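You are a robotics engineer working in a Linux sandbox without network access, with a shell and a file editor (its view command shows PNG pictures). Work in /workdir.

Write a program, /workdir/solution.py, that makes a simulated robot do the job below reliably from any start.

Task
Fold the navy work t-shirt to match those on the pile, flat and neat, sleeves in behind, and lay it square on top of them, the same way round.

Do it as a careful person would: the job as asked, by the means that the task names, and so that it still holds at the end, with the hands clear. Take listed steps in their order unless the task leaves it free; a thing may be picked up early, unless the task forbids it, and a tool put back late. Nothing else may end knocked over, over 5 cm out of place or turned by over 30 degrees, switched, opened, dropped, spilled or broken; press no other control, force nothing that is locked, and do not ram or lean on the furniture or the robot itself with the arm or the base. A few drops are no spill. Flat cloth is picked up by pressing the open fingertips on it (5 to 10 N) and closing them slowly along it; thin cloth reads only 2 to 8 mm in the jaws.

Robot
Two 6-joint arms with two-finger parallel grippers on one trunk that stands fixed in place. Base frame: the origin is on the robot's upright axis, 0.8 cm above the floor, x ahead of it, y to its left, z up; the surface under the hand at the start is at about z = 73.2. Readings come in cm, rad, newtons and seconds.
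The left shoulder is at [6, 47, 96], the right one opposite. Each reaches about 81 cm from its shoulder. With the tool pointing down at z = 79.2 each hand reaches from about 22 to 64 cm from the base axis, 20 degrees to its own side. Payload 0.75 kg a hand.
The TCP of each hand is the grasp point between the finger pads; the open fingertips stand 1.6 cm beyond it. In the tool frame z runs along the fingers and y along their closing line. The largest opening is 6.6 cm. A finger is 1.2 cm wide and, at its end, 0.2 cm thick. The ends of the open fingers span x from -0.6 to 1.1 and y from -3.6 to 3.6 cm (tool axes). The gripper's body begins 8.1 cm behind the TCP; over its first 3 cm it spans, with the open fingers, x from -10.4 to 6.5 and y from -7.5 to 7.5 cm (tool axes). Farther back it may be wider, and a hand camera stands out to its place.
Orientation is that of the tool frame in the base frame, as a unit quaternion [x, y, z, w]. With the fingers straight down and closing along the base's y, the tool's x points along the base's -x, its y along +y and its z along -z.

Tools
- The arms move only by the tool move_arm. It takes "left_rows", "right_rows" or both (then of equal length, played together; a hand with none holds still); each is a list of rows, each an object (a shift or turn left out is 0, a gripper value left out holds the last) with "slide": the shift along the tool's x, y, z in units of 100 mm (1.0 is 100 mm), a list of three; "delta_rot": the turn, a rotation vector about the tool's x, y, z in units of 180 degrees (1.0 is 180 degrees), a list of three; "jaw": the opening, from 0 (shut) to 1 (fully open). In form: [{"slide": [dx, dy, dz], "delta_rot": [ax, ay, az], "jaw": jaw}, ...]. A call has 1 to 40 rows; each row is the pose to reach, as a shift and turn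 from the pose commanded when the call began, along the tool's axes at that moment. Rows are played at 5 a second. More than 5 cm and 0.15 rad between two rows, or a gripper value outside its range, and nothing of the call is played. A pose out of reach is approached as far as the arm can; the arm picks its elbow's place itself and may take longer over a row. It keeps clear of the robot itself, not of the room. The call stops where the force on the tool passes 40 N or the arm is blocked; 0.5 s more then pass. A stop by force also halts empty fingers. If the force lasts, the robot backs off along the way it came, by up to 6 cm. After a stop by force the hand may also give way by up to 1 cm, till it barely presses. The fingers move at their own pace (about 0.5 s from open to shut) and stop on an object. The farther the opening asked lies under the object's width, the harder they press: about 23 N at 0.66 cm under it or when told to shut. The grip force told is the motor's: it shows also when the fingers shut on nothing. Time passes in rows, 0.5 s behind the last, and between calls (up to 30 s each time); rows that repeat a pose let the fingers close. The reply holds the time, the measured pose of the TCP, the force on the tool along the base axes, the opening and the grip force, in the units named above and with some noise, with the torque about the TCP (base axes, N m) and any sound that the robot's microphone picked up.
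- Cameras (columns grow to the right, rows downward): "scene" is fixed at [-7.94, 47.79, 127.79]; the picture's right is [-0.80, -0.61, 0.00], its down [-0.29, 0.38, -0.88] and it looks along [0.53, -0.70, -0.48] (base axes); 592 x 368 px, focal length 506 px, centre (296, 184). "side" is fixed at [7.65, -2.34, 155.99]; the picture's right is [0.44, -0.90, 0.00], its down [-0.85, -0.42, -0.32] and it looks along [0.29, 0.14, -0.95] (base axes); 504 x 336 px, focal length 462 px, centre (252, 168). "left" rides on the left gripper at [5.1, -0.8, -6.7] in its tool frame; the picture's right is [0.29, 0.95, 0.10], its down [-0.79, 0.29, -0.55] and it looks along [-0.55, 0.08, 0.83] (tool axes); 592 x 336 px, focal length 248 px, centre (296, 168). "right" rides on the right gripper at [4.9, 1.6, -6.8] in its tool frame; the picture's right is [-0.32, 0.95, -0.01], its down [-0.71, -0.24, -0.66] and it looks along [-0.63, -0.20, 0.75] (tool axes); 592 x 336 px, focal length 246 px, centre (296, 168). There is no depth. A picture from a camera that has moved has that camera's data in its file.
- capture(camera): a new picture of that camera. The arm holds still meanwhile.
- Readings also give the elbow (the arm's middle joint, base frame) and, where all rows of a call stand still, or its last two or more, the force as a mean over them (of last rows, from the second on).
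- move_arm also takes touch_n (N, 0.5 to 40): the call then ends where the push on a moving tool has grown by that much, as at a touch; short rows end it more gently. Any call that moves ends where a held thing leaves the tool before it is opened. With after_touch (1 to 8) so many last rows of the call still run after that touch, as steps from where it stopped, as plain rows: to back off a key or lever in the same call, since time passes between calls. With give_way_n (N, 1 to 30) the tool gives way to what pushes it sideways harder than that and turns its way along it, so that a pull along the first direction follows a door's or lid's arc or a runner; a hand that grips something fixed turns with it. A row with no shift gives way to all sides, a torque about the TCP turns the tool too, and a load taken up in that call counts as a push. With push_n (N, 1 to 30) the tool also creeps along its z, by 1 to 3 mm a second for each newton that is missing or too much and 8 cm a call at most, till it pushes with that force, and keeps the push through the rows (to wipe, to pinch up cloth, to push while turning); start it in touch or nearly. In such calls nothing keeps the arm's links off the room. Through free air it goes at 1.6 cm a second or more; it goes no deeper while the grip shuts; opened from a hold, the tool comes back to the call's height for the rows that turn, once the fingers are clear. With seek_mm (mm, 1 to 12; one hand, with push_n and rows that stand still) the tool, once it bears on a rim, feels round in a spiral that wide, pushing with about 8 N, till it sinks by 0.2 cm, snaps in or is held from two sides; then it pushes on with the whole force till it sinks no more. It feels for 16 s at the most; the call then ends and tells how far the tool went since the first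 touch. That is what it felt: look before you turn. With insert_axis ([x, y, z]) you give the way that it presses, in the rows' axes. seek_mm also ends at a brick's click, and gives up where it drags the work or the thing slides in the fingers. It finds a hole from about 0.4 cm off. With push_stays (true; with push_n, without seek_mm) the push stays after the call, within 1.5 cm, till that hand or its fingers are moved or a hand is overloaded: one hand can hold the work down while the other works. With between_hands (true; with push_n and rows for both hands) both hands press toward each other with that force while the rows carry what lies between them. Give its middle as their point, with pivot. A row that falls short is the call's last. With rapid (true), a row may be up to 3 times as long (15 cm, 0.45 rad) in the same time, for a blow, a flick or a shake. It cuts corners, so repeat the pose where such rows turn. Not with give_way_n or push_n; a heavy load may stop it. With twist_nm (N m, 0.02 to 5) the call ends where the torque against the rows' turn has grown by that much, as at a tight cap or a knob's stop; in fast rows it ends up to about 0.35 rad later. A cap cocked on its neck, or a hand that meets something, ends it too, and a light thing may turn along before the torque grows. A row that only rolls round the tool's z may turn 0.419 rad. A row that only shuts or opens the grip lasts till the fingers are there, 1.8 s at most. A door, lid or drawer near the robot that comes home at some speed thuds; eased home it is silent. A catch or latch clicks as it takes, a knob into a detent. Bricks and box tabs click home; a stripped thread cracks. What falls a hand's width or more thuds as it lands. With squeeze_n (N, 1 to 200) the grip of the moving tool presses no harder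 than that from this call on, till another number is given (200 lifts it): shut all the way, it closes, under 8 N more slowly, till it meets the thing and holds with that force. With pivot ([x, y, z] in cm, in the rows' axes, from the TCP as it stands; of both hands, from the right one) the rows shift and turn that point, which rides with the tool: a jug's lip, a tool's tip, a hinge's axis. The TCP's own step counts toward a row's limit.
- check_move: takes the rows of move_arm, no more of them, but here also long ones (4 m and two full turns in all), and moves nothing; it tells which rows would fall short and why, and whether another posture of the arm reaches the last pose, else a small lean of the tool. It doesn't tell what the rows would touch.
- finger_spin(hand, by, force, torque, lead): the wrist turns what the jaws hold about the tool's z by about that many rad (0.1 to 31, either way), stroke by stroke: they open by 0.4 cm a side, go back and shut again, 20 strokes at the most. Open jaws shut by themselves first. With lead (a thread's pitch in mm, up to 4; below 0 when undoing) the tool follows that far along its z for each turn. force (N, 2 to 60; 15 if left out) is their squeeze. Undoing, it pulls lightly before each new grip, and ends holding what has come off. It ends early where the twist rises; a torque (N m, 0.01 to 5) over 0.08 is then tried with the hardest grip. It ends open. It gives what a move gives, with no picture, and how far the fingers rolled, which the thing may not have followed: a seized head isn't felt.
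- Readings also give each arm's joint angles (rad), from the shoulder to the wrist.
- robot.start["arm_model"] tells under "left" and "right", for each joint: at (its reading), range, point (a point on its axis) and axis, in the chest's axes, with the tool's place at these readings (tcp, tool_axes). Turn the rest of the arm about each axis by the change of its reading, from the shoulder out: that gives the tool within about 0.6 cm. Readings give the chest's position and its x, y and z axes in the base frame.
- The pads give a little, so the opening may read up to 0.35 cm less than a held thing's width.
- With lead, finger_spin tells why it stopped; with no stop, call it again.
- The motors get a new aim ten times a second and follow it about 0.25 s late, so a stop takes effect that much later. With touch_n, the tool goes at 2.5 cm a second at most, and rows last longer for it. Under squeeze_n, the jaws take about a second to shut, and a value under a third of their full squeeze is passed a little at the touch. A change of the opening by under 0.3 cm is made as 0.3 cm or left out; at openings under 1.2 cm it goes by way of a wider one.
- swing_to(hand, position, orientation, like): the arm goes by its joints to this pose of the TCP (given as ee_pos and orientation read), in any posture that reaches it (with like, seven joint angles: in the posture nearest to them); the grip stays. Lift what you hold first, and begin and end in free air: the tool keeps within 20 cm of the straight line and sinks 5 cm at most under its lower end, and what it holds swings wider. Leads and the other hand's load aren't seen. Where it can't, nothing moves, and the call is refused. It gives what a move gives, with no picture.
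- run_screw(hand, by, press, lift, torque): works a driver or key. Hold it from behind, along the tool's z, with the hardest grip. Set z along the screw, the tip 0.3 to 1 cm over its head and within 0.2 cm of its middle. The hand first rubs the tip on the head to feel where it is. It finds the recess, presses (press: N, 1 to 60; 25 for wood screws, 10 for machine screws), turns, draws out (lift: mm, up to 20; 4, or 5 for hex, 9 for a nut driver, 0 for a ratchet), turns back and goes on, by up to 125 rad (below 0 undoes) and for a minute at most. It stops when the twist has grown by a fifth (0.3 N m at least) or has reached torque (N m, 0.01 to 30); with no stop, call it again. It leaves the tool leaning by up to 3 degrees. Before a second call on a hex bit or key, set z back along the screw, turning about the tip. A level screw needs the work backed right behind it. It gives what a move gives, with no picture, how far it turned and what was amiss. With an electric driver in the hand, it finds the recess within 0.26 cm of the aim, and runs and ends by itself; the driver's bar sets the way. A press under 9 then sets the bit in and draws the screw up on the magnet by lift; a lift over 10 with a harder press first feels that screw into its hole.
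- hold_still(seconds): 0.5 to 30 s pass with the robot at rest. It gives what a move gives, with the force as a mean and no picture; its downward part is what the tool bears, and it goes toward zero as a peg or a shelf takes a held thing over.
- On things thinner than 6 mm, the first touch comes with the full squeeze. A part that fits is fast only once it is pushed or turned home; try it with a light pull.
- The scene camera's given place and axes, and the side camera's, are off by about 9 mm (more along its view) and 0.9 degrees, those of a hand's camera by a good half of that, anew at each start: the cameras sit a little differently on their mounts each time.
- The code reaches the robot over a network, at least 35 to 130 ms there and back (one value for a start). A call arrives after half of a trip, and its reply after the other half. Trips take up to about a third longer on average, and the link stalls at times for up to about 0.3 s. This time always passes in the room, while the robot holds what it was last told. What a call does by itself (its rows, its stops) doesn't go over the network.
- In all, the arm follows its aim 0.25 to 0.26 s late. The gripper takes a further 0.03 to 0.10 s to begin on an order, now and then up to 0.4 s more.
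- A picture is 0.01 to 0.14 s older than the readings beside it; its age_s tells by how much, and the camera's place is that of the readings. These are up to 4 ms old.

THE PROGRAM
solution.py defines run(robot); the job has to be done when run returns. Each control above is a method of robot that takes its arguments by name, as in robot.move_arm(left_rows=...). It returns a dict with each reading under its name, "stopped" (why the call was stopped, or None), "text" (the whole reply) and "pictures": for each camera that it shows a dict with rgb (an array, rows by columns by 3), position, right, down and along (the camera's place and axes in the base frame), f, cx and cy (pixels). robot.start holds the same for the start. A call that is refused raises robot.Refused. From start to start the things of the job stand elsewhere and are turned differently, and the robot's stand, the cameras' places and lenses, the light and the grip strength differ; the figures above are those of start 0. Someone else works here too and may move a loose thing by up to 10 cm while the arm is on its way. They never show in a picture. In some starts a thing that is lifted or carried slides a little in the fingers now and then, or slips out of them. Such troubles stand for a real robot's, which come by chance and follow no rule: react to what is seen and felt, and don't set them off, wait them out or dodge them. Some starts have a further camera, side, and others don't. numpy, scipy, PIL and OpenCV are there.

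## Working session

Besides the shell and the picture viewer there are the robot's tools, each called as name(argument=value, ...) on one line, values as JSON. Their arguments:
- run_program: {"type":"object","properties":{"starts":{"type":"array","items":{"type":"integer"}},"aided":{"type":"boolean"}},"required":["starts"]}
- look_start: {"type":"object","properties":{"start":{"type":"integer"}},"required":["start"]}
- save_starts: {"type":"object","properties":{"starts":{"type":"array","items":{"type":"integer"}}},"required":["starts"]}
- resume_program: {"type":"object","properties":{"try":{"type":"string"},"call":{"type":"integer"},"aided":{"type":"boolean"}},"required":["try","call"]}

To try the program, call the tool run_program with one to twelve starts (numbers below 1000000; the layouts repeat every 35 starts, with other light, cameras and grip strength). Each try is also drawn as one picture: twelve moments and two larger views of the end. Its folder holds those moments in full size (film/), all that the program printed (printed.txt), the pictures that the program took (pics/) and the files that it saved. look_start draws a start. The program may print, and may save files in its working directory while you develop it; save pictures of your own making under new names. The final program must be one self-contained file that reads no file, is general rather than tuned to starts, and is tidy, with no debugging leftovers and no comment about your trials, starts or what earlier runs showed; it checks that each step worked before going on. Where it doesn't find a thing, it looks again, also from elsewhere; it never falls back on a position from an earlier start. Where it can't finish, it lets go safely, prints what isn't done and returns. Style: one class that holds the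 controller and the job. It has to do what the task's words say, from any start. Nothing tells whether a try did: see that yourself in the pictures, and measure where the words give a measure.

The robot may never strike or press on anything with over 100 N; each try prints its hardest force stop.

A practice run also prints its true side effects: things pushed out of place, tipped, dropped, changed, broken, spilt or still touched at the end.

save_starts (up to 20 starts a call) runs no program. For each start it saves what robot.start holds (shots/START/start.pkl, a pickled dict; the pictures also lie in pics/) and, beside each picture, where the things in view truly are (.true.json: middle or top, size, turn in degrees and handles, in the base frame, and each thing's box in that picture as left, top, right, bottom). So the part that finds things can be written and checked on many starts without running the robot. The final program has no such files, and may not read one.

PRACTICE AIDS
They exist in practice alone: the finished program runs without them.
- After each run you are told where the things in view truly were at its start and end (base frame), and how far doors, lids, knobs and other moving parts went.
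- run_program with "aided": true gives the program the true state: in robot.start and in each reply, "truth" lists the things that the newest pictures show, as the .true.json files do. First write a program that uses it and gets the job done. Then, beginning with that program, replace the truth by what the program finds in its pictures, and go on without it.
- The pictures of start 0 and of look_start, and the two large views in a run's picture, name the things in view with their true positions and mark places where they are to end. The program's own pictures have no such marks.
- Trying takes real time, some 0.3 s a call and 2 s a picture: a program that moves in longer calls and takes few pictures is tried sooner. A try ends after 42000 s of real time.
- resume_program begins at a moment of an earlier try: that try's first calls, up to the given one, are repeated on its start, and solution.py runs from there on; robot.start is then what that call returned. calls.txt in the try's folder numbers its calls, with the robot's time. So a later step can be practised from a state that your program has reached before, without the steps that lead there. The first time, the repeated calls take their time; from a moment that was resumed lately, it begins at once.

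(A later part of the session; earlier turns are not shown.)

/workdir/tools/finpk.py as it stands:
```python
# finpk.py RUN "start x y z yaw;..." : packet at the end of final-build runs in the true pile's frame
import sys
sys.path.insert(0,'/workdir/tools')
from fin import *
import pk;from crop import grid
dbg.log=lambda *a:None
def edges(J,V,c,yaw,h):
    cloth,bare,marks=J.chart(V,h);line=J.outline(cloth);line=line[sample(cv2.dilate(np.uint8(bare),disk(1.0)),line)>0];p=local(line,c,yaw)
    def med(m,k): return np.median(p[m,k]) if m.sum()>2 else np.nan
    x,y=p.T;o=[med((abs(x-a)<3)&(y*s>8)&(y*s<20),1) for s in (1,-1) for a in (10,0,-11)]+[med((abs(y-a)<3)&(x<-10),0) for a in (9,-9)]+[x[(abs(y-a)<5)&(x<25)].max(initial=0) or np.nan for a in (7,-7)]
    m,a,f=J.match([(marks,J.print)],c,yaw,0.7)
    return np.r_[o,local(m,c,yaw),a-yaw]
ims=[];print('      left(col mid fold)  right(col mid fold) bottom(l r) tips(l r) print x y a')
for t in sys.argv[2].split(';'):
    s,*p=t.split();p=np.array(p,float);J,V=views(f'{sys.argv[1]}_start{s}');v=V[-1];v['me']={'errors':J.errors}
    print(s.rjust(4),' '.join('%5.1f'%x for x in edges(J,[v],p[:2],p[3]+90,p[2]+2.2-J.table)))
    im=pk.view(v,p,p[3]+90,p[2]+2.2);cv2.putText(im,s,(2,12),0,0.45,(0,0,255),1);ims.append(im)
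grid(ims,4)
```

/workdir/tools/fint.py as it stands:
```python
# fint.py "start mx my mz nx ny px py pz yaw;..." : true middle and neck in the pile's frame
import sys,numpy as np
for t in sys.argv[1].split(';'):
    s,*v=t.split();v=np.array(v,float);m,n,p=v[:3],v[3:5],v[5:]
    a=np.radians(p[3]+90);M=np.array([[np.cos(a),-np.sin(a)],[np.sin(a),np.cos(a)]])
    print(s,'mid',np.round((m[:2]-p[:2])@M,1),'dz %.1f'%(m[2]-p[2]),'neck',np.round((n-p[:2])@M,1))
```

View /workdir/view/a.png

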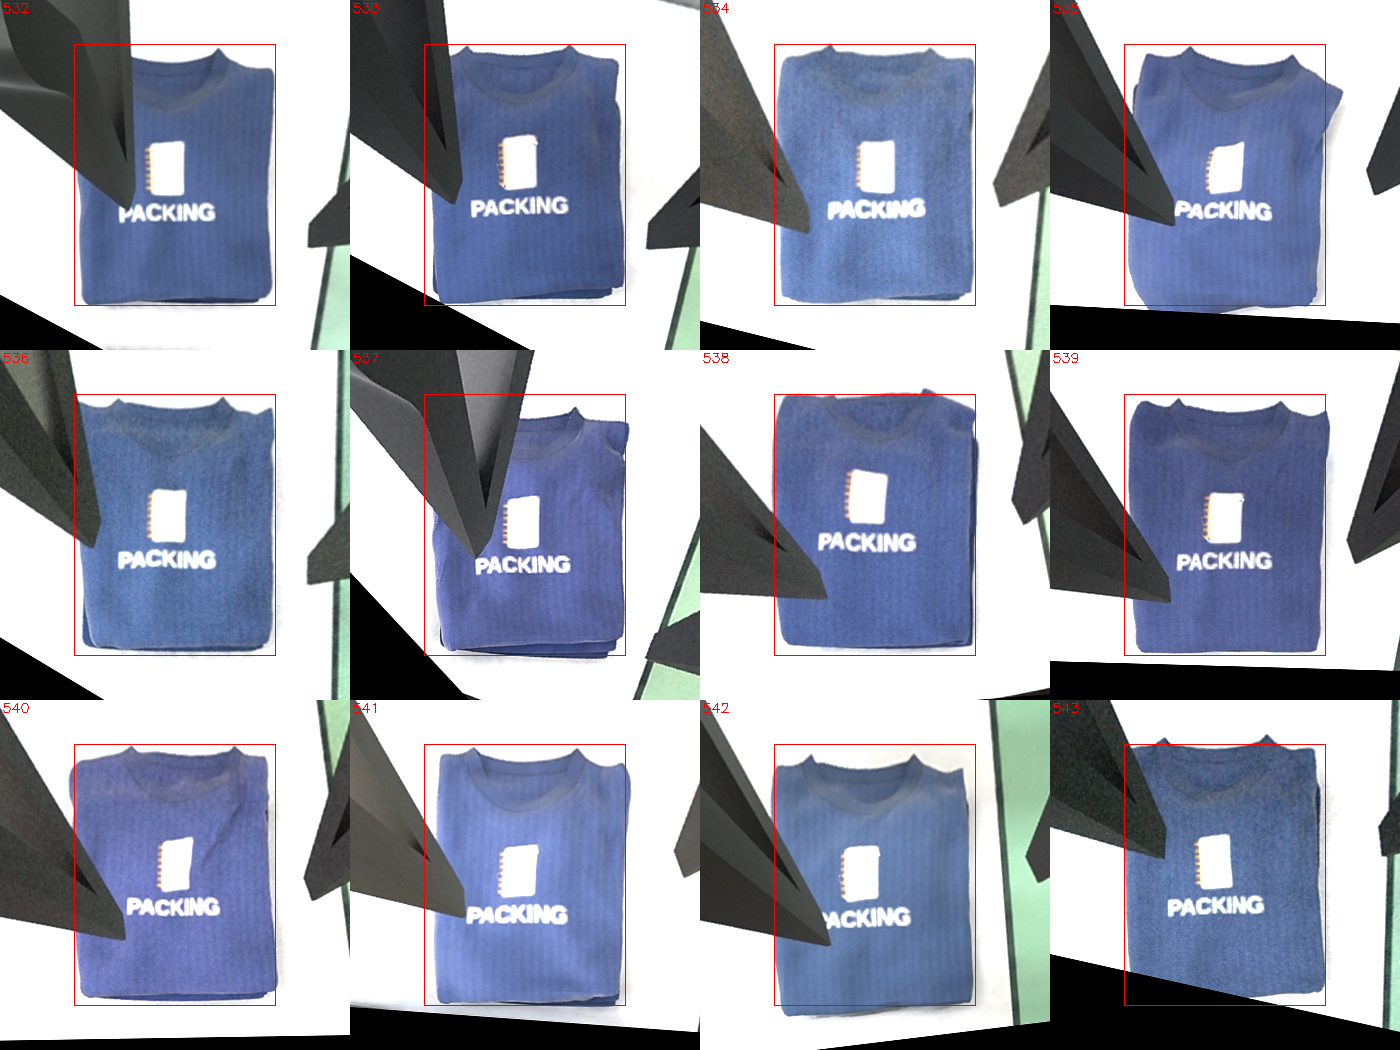

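```bash
cd /workdir && cmp solution.py old/final_089.py && wc -l solution.py && ls
```

```text
1069 solution.py
__pycache__
dev
old
pics
runs
shots
solution.py
src
start0
tools
view
```

```bash
cd /workdir && cat tools/finrep.sh && ls tools && ls -d run* | tail -5
```

```text
#!/bin/bash
# finrep.sh RUN "start mx my mz nx ny px py pz yaw;..."
cd /workdir; echo "$2" > view/true_$1.txt; python3 tools/fint.py "$2"
python3 tools/finpk.py $1 "$(python3 -c "import sys;print(';'.join(' '.join(t.split()[:1]+t.split()[6:]) for t in sys.argv[1].split(';')))" "$2")"
python3 tools/fin2.py $1
ba.py
ba2.py
bl.py
build.sh
cm.py
crop.py
dbg.py
drag.py
dreg.py
dreg10.py
dreg2.py
dreg3.py
dreg4.py
dreg5.py
dreg6.py
dreg7.py
dreg8.py
dreg9.py
ears.py
ed.py
edges.py
fin.py
fin2.py
fin3.py
finall.py
finchk.py
finpk.py
finreg.py
finrep.sh
finseq.py
finsh.py
fint.py
fintab.py
geo.py
h.py
half.py
hemd.py
jaw.py
last.sh
len.py
lg.sh
mk.sh
mock.py
mock_extra.py
mont.py
more.py
near.py
off.py
pk.py
probe.py
raw.py
reg.py
rel.py
rep.sh
res.py
res_tail.py
ret.py
retd.py
seq.py
side.py
slips.py
st.py
sum.sh
tips.py
tru.py
tugs.py
tv.py
v.py
z.py
zoom.py
runs
```

```bash
cd /workdir && sed -n 1,420p solution.py
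```

```text
"""Folds a crumpled t-shirt like those on the pile and lays it square on top of them.

Lengths are in cm and headings in degrees, in the base frame; heights count from the table top.
"""
import itertools

import cv2
import numpy as np
from scipy import ndimage
from scipy.optimize import least_squares
from scipy.spatial.transform import Rotation

# The robot: arm lengths, the beam that carries the arms, and points round a gripper (tool axes, from the finger tips).
HANDS = ('left', 'right')
SIDE = {'left': 1, 'right': -1}
SHOULDER = {'left': np.array([6., 47., 96.]), 'right': np.array([6., -47., 96.])}
UPPER, FORE, WRIST, TIP, ELBOW_OFFSET, REACH = 30.59, 30.0, 19.98, 1.6, 0.197, 59.2
BEAM_X, BEAM_Z = 18.2, 87.2
HULL = np.array([*itertools.product((-10.4, -2, 6.5), (-7.5, 0, 7.5), (-9.7, -12.7)),
                 *itertools.product((-4, 4), (-4, 4), (-17, -21.6))])
FINGERS = np.array([(0, side * (3.6 + 0.4 * back), -back) for side in (-1, 1) for back in (2.5, 5, 7.5)])
UP = np.array([0., 0., 1.])

# Likely size of the errors that calibration finds. Arm: joint zeros, joint give, camera mount. Fixed camera: its pose.
ARM_DOUBT = np.r_[np.radians([.5, .5, .7, 2.5, 1.5, 3, .4, .4, 1.5, 1, .4, .4, .4]), .3, .3, .3]
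FIXED_DOUBT = np.diag([.01, .01, .01, .8, .8, .8])
ERRORS = {'left': slice(0, 16), 'right': slice(16, 32), 'scene': slice(32, 38), 'side': slice(38, 44)}

# Where the left hand's finger tips are for a first look at the table, the right one's opposite: x, y, z, yaw, lean.
OUTLOOKS = ((35, 35, 116.4, -45., 0.), (42, 30, 114.4, -90., 0.), (42, 20, 104.4, -90., 15.),
            (34, 12, 104.4, 0., 15.), (39.5, 8, 93.5, 0., 20.), (41.5, 40, 108.4, 0., 15.))

# The chart, a view of the table from straight above: its columns run along x, its rows along y.
CELL, ORIGIN, CHART = 0.2, np.array([6., -80.]), (440, 750)

# The shirt, lying flat: its width, its collar's width, and how far the fold across is from the hem.
HEM, COLLAR, HEM_TO_FOLD = 46.5, 14., 30.3

# The pile: its pose while the shirt is folded onto it, and the radius at which its friction acts when it turns.
DOCK, FRICTION_RADIUS = (np.array([48., -22.]), -55.), 13.2


class Setback(Exception):
    """A step has not worked."""


class Slipped(Setback):
    """A hand has lost the shirt."""


class Moved(Setback):
    """The shirt no longer lies as the last pictures showed it."""


def unit(v):
    return np.asarray(v, float) / max(np.linalg.norm(v), 1e-9)


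def heading(angle):
    return np.array([np.cos(np.radians(angle)), np.sin(np.radians(angle))])


def bearing(v):
    return np.degrees(np.arctan2(v[1], v[0]))


def wrap(angle):
    return (angle + 180) % 360 - 180


def offset(point, angle, ahead, left=0.):
    """The place so far ahead and to the left of point, for someone who faces along angle."""
    return np.asarray(point[:2], float) + ahead * heading(angle) + left * heading(angle + 90)


def arc(start, end, share):
    """The pose at that share of the steady shift and turn from one pose, a (place, heading), to another."""
    shift, turn = end[0] - start[0], end[1] - start[1]
    chord = share * np.sinc(share * turn / 360) / np.sinc(turn / 360) * np.linalg.norm(shift)
    return offset(start[0], bearing(shift) + (share - 1) * turn / 2, chord), start[1] + share * turn


def local(points, place, angle):
    """How far points lie ahead and to the left of a place, for someone who faces along angle."""
    return (np.asarray(points) - place) @ np.array([heading(angle), heading(angle + 90)]).T


def disk(radius):
    size = 2 * int(round(radius / CELL)) + 1
    return cv2.getStructuringElement(cv2.MORPH_ELLIPSE, (size, size))


def places(mask):
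    """Where the set cells of a chart lie."""
    return ORIGIN + CELL * np.argwhere(mask)[:, ::-1]


def sample(chart, points):
    """What a chart holds at these places."""
    cells = np.clip(np.rint((np.asarray(points) - ORIGIN) / CELL).astype(int), 0, np.array(CHART) - 1)
    return chart[cells[..., 1], cells[..., 0]]


def attitude(yaw, lean=0., toward=0.):
    """Tool axes: fingers down, turned by yaw, then leaned with the tips toward a bearing."""
    lean, toward = np.radians(lean), np.radians(toward)
    tilt = np.stack([lean * np.sin(toward), -lean * np.cos(toward), 0 * lean * toward], -1)
    turn = Rotation.from_rotvec(tilt) * Rotation.from_euler('z', yaw, degrees=True)
    return turn.as_matrix() @ np.diag([-1., 1., -1.])


def arm_shape(hand, tip, along):
    """For tools that point along these ways: wrist from the shoulder, upper arm's angle from upright, forearm's way."""
    wrist = tip - (WRIST + TIP) * along - SHOULDER[hand]
    span, out = np.linalg.norm(wrist, axis=1), np.hypot(wrist[:, 0], wrist[:, 1])
    bend = np.arccos(np.clip((span ** 2 - UPPER ** 2 - FORE ** 2) / (2 * UPPER * FORE), -1, 1))
    upper = np.arctan2(out, wrist[:, 2]) - np.arctan2(FORE * np.sin(bend), UPPER + FORE * np.cos(bend))
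    return wrist, upper, np.c_[(np.sin(upper + bend) / out)[:, None] * wrist[:, :2], np.cos(upper + bend)]


def strain(hand, tip, axes, floor, reach=REACH):
    """How far each attitude is from being usable with the finger tips at tip; 0 where it is."""
    wrist, upper, fore = arm_shape(hand, tip, axes[:, :, 2])
    pitch = np.arccos(np.clip((fore * axes[:, :, 2]).sum(1), -1, 1))
    hull = tip + np.einsum('nij,kj->nki', axes, np.r_[HULL, FINGERS])
    beam = np.minimum(BEAM_X - hull[..., 0], BEAM_Z - hull[..., 2]).max(1)
    over = [np.linalg.norm(wrist, axis=1) - reach, 20 * (upper - ELBOW_OFFSET - 1.17), 10 * (pitch - 2.08), beam,
            floor + 2.0 - hull[:, :len(HULL), 2].min(1)]
    return np.maximum(over, 0).sum(0)


def posture(hand, tip, yaw, floor, level=False):
    """The least leaning attitude that reaches tip, and its strain. level keeps both fingers equally high."""
    if level:
        lean = np.arange(-40., 48.)
        toward, cost = np.full(len(lean), float(yaw)), abs(lean)
    else:
        lean, side = (g.ravel() for g in np.meshgrid(np.arange(0., 110., 2.), np.arange(-180., 180., 15.)))
        toward = bearing(tip - SHOULDER[hand]) + side
        cost = lean * (1 + abs(side) / 300)
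    axes = attitude(yaw, lean, toward)
    bad = strain(hand, tip, axes, floor, REACH - 1 if level else REACH)
    best = np.argmin(1e4 * bad + cost)
    return axes[best], bad[best]


def levers(hand, tip, axes, point):
    """How each of an arm's errors turns (rows 0 to 2) and shifts (rows 3 to 5) a point that rides on its tool."""
    (wrist,), _, (fore,) = arm_shape(hand, tip, axes[None, :, 2])
    across = unit(np.cross(UP, wrist))
    pitch = np.cross(fore, axes[:, 2])
    pitch = unit(pitch * np.sign(pitch @ across) + 0.05 * across)
    hinges = np.array([UP, across, across, fore, pitch, axes[:, 2]])
    pivots = SHOULDER[hand] + np.array([0 * UP, 0 * UP, wrist - FORE * fore, wrist, wrist, wrist])
    joints = np.hstack([hinges, np.cross(hinges, point - pivots)]).T
    load = np.cross(hinges, tip - pivots)[:, 2] / [1, 50, 40, 10, 10, 1]
    return np.hstack([joints, (joints * load)[:, 1:5], np.kron(np.eye(2), axes)]) * ARM_DOUBT


class ShirtFolder:
    """The controller and the job."""

    def __init__(self, robot):
        self.robot = robot
        self.state = dict(robot.start)
        self.errors = np.zeros(ERRORS['side'].stop)
        self.sent = {h: self.reading(h) for h in HANDS}
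        self.aim = dict(self.sent)
        self.yaw = dict.fromkeys(HANDS, 0.)
        self.table = 74.
        self.edge = self.size = self.print = self.height = self.top = self.home = self.pile = None

    # ---------------------------------------------------------------- moving

    def reading(self, hand):
        """The finger tips and the tool's axes as the motors tell them."""
        axes = Rotation.from_quat(self.state[hand + '_orientation']).as_matrix()
        return np.array(self.state[hand + '_ee_pos']) + TIP * axes[:, 2], axes

    def amend(self, hand, pose, sign):
        """Turns a pose as read into the true one (sign 1), or a true one into what to ask for (sign -1)."""
        tip, axes = pose
        change = sign * levers(hand, tip, axes, tip)[:, :10] @ self.errors[ERRORS[hand]][:10]
        return tip + change[3:], Rotation.from_rotvec(change[:3]).as_matrix() @ axes

    def tip(self, hand):
        return self.amend(hand, self.reading(hand), 1)[0]

    def lag(self, hand):
        return self.aim[hand][0] - self.tip(hand)

    def grip(self, hand):
        return self.state[hand + '_gripper_width'], self.state[hand + '_grip_force']

    def holds(self, hand, least=0.04):
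        width, force = self.grip(hand)
        return least < width < 1.2 and force > 1.5

    def easy_yaw(self, hand, place, yaw):
        """The yaw nearest to the given one with which both fingers reach down to a place."""
        tip, yaws = np.r_[place, self.table - 0.5], yaw + np.arange(-60., 61., 3.)
        return min(yaws, key=lambda a: 1e3 * posture(hand, tip, a, self.table, True)[1] + abs(a - yaw))

    def swing(self, hand, tip, axes, yaw):
        """Takes an empty hand through free air to a pose."""
        pose = self.amend(hand, (np.array(tip, float), axes), -1)
        self.state.update(self.robot.swing_to(hand=hand, position=(pose[0] - TIP * pose[1][:, 2]).tolist(),
                                              orientation=Rotation.from_matrix(pose[1]).as_quat().tolist()))
        self.sent[hand], self.aim[hand], self.yaw[hand] = pose, (np.array(tip, float), axes), yaw
        self.arrived([hand])

    def arrived(self, hands):
        """Raises a setback if the last move was stopped, or has fallen well short."""
        why = self.state['stopped'] or next((k for k in self.state if 'out of reach' in k), None)
        if not why:
            return
        near = max(np.linalg.norm(self.lag(hand)) for hand in hands) < 3
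        self.state = {k: v for k, v in self.state.items() if 'out of reach' not in k}
        for hand in HANDS if self.state['stopped'] else hands:
            self.sent[hand] = self.reading(hand)
            self.aim[hand] = self.amend(hand, self.sent[hand], 1)
        if self.state['stopped'] or not near:
            raise (Slipped if 'left the tool' in why else Setback)(f'a move ended early ({why})')

    def glide(self, goals, step=4.5, jaw=None, hold=0, **options):
        """Moves along straight lines, step a row. goals: for each hand equally many (finger tips, tool axes)."""
        paths = {h: [self.sent[h]] for h in goals}
        for poses in zip(*goals.values()):
            ends = {h: self.amend(h, pose, -1) for h, pose in zip(goals, poses)}
            moves = {h: (tip - paths[h][-1][0], Rotation.from_matrix(axes @ paths[h][-1][1].T).as_rotvec())
                     for h, (tip, axes) in ends.items()}
            count = 1 + int(max(max(np.linalg.norm(shift) / step, np.linalg.norm(turn) / 0.14) - 0.02
                                for shift, turn in moves.values()))
            for h, (shift, turn) in moves.items():
                tip, axes = paths[h][-1]
                paths[h] += [(tip + t * shift, Rotation.from_rotvec(t * turn).as_matrix() @ axes)
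                             for t in np.arange(1, count + 1) / count]
        paths = {h: path[1:] + path[-1:] * hold for h, path in paths.items()}
        self.aim.update({h: poses[-1] for h, poses in goals.items()})
        grip = {} if jaw is None else {'jaw': float(jaw)}
        for first in range(0, max(map(len, paths.values())), 40):
            rows = {}
            for h, path in paths.items():
                (tip0, axes0), part = self.sent[h], path[first:first + 40]
                rows[h + '_rows'] = [
                    {'slide': (axes0.T @ (tip - tip0 - TIP * (axes - axes0)[:, 2]) / 10).tolist(),
                     'delta_rot': (Rotation.from_matrix(axes0.T @ axes).as_rotvec() / np.pi).tolist(), **grip}
                    for tip, axes in part]
            self.state.update(self.robot.move_arm(**rows, **options))
            self.sent.update({h: path[:first + 40][-1] for h, path in paths.items()})
            self.arrived(list(goals))

    def go(self, ways, step=4.5, **options):
        """ways: for each hand equally many (x, y, height[, yaw]). The tools lean only as far as they must."""
        at = {h: np.r_[self.aim[h][0], self.yaw[h]] for h in ways}
        goals = {h: [] for h in ways}
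        for points in zip(*ways.values()):
            ends = {h: np.r_[p, at[h][len(p):]] + [0, 0, self.table, 0] for h, p in zip(ways, points)}
            count = 1 + int(max(max(np.linalg.norm((ends[h] - at[h])[:3]) / (2 * step), abs(ends[h] - at[h])[3] / 45)
                                for h in ways))
            for h, t in itertools.product(ways, np.arange(1, count + 1) / count):
                *tip, yaw = at[h] + t * (ends[h] - at[h])
                goals[h].append((np.array(tip), posture(h, np.array(tip), yaw, self.table)[0]))
            at = ends
        for h in ways:
            self.yaw[h] = at[h][3]
        self.glide(goals, step, **options)

    def carry(self, ways, **options):
        """Moves the hands that hold the shirt, and checks that they still do."""
        self.go(ways, **options)
        if not all(map(self.holds, ways)):
            raise Slipped('the shirt has slipped out of the fingers')

    def press(self, spots, height=0., jaw=0., level=True, force=5., views=None):
        """Sets the finger tips down on what lies at about that height. spots: for each hand (place, yaw).

        With the views that the spots were chosen from, it first makes sure that the cloth still lies as they show it.
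        """
        poses, above = {}, {}
        for h, (place, yaw) in spots.items():
            tip = np.r_[place, self.table + height]
            axes, bad = posture(h, tip, yaw, self.table + height, level)
            if bad > 0.8:
                raise Setback(f'the {h} hand cannot reach {np.round(place)}')
            tip += UP * max(-1.1 * axes[2, 0], 0.6 * axes[2, 0])
            poses[h], self.yaw[h] = (tip, axes), yaw
            tip = tip + 3 * UP - 8 * axes[:, 2]
            above[h] = [(tip, posture(h, tip, yaw, self.table, level)[0])]
        self.glide(above, jaw=jaw)
        if views and self.has_moved(views, spots):
            raise Moved('the shirt keeps being moved')
        self.glide({h: [(tip + 2 * UP, axes)] for h, (tip, axes) in poses.items()})
        free = {h: self.state[h + '_force'][2] for h in spots}
        poses = {h: (tip + self.lag(h) * [0.7, 0.7, 0], axes) for h, (tip, axes) in poses.items()}
        give = {h: min(1, (np.linalg.norm(spots[h][0] - SHOULDER[h][:2]) / 40) ** 2) for h in spots}
        deeper = {h: [(tip + d * UP, axes) for d in (1.6, 0.9, 0.45 - 0.3 * give[h])]
                  for h, (tip, axes) in poses.items()}
        for _ in range(16):
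            try:
                self.glide(deeper)
            except Setback:
                if 'force' not in (self.state['stopped'] or ''):
                    raise
            lack = {h: force + free[h] - self.state[h + '_force'][2] for h in spots if self.lag(h)[2] > -0.9}
            deeper = {h: [(self.aim[h][0] - UP * give[h] * (0.25 + min(f, 6) / 15), self.aim[h][1])]
                      for h, f in lack.items() if f > 0}
            if not deeper:
                return
        raise Setback('the finger tips have met nothing')

    def tighten(self, hand):
        """Fingers may stop short of their full squeeze; asked for a little more, they go on to it."""
        force = self.grip(hand)[1]
        if self.holds(hand) and force < 24:
            for squeeze in (force + 4, 200):
                self.glide({hand: [self.aim[hand]]}, jaw=0, squeeze_n=squeeze)

    def pinch(self, spots, views, opening, enough, inward=(0, 0)):
        """Pinches up flat cloth till the fingers hold enough of it, and tells where they did.

        spots: for each hand (place, yaw). enough: tells from width and force whether a hold is good.
        inward: the shift from one try to the next.
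        """
        spots, wanting = dict(spots), list(spots)
        for more in (0, 1, 2):
            self.press({h: spots[h] for h in wanting}, jaw=min(1, opening + 0.2 * more), force=5 + 2 * more,
                       views=None if more else views)
            down = {h: self.aim[h] for h in wanting}
            self.glide({h: [down[h]] * 2 for h in wanting}, jaw=0, squeeze_n=18)
            self.glide({h: [(tip + d * UP, axes) for d in (0.2, 1, 3)] for h, (tip, axes) in down.items()},
                       jaw=0, squeeze_n=200)
            for h in wanting:
                self.tighten(h)
            wanting = [h for h in wanting if not (self.holds(h) and (more == 2 or enough(*self.grip(h))))]
            if not wanting:
                return {h: place for h, (place, _) in spots.items()}
            self.glide({h: [(down[h][0] + 1.5 * UP, down[h][1])] for h in wanting}, jaw=opening)
            for h in wanting:
                place = spots[h][0] + inward
                yaw = self.easy_yaw(h, place, spots[h][1])
                if posture(h, np.r_[place, self.table], yaw, self.table, True)[1] < 0.5:
                    spots[h] = place, yaw
        raise Setback('a pinch has caught no cloth')

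    def let_go(self, ways, opening=0.45):
        """Opens the hands and lifts them off. ways: for each hand the level shift with which it leaves."""
        goals = {}
        for h, way in ways.items():
            tip, axes = self.aim[h]
            goals[h] = [(tip, axes), (tip + np.r_[0.5 * way, 0.6], axes)]
            goals[h] += [(p, posture(h, p, self.yaw[h], self.table)[0]) for p in tip + [(*way, 2.5), (*way, 8)]]
        self.glide(goals, jaw=opening)

    def feel(self, place, height):
        """The z of the surface at a place, by touch."""
        self.press({'right': (place, 0.)}, height + 0.6, jaw=0.2, level=False)
        z = self.tip('right')[2]
        self.go({'right': [(*place, 14)]})
        return z

    # ---------------------------------------------------------------- seeing

    def shoot(self, camera):
        """A picture, with how the robot's errors bear on the pose of its camera."""
        view = dict(self.robot.capture(camera=camera)['pictures'][camera])
        view['position'] = np.array(view['position'], float)
        view['levers'] = np.zeros((6, len(self.errors)))
        view['levers'][:, ERRORS[camera]] = (levers(camera, *self.reading(camera), view['position'])
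                                             if camera in HANDS else FIXED_DOUBT)
        return view

    def look(self, spots, height=40.):
        """Pictures from above. spots: for each hand the place that it is to see."""
        goals = {}
        for h, spot in spots.items():
            way = np.asarray(spot, float) - SHOULDER[h][:2]
            for lean in (15., 10., 5., 0., -6., -12.):
                out = np.linalg.norm(way) + 5 - lean / 6 - height * np.tan(np.radians(24 - lean))
                tip = np.r_[offset(SHOULDER[h], bearing(way), np.clip(out, 26, 46)), self.table + height - 8]
                tip[0] = max(tip[0], 27)
                axes = attitude(bearing(way), lean, bearing(way) + 180)
                if strain(h, tip, axes[None], self.table)[0] == 0:
                    break
            goals[h], self.yaw[h] = [(tip, axes)], bearing(way)
        self.glide(goals, jaw=1, hold=1)
        return [self.shoot(h) for h in spots]

    def search(self, find, *sights):
        """Looks at these spots, then from elsewhere, till find has what it seeks. Gives the views and its result."""
        views = []
        for ahead, out in ((0, 0), (-8, 6), (7, -6)):
            for spots in sights:
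                views += self.look({h: np.add(spot, (ahead, out * SIDE[h])) for h, spot in spots.items()})
            try:
                return views, find(views)
            except Setback as trouble:
                failure = trouble
        raise failure

    def flatten(self, view, image, height):
        """Draws an image of a view onto the chart, as if all that it shows lay at that height."""
        change = view['levers'] @ self.errors
        axes = Rotation.from_rotvec(change[:3]).apply([view['right'], view['down'], view['along']])
        lens = np.array([[view['f'], 0, view['cx']], [0, view['f'], view['cy']], [0, 0, 1]])
        plane = np.c_[[CELL, 0, 0], [0, CELL, 0], np.r_[ORIGIN, self.table + height] - view['position'] - change[3:]]
        return cv2.warpPerspective(image, lens @ axes @ plane, CHART, flags=cv2.INTER_LINEAR | cv2.WARP_INVERSE_MAP)

    def colours(self, view, height):
        """Charts of where one view shows navy cloth, and where something light: the table, or the print."""
        rgb = self.flatten(view, cv2.GaussianBlur(np.float32(view['rgb']), (0, 0), 0.7), height)
        some = rgb[::6, ::6].reshape(-1, 3)
        some = some[some.min(1) > 0]
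        if len(some) < 50:
            return np.zeros((2, *rgb.shape[:2]), bool)
        white = np.median(some[some.min(1) >= max(np.percentile(some.min(1), (92, 99.3)) * (1, 0.75))], 0)
        red, green, blue = cv2.split(rgb / white + np.float32(0.03))
        navy = np.uint8((blue > 1.3 * red) & (blue > 1.2 * green))
        navy = cv2.dilate(cv2.morphologyEx(navy, cv2.MORPH_OPEN, disk(CELL)), disk(CELL)) > 0
        return navy, green > 0.6
```

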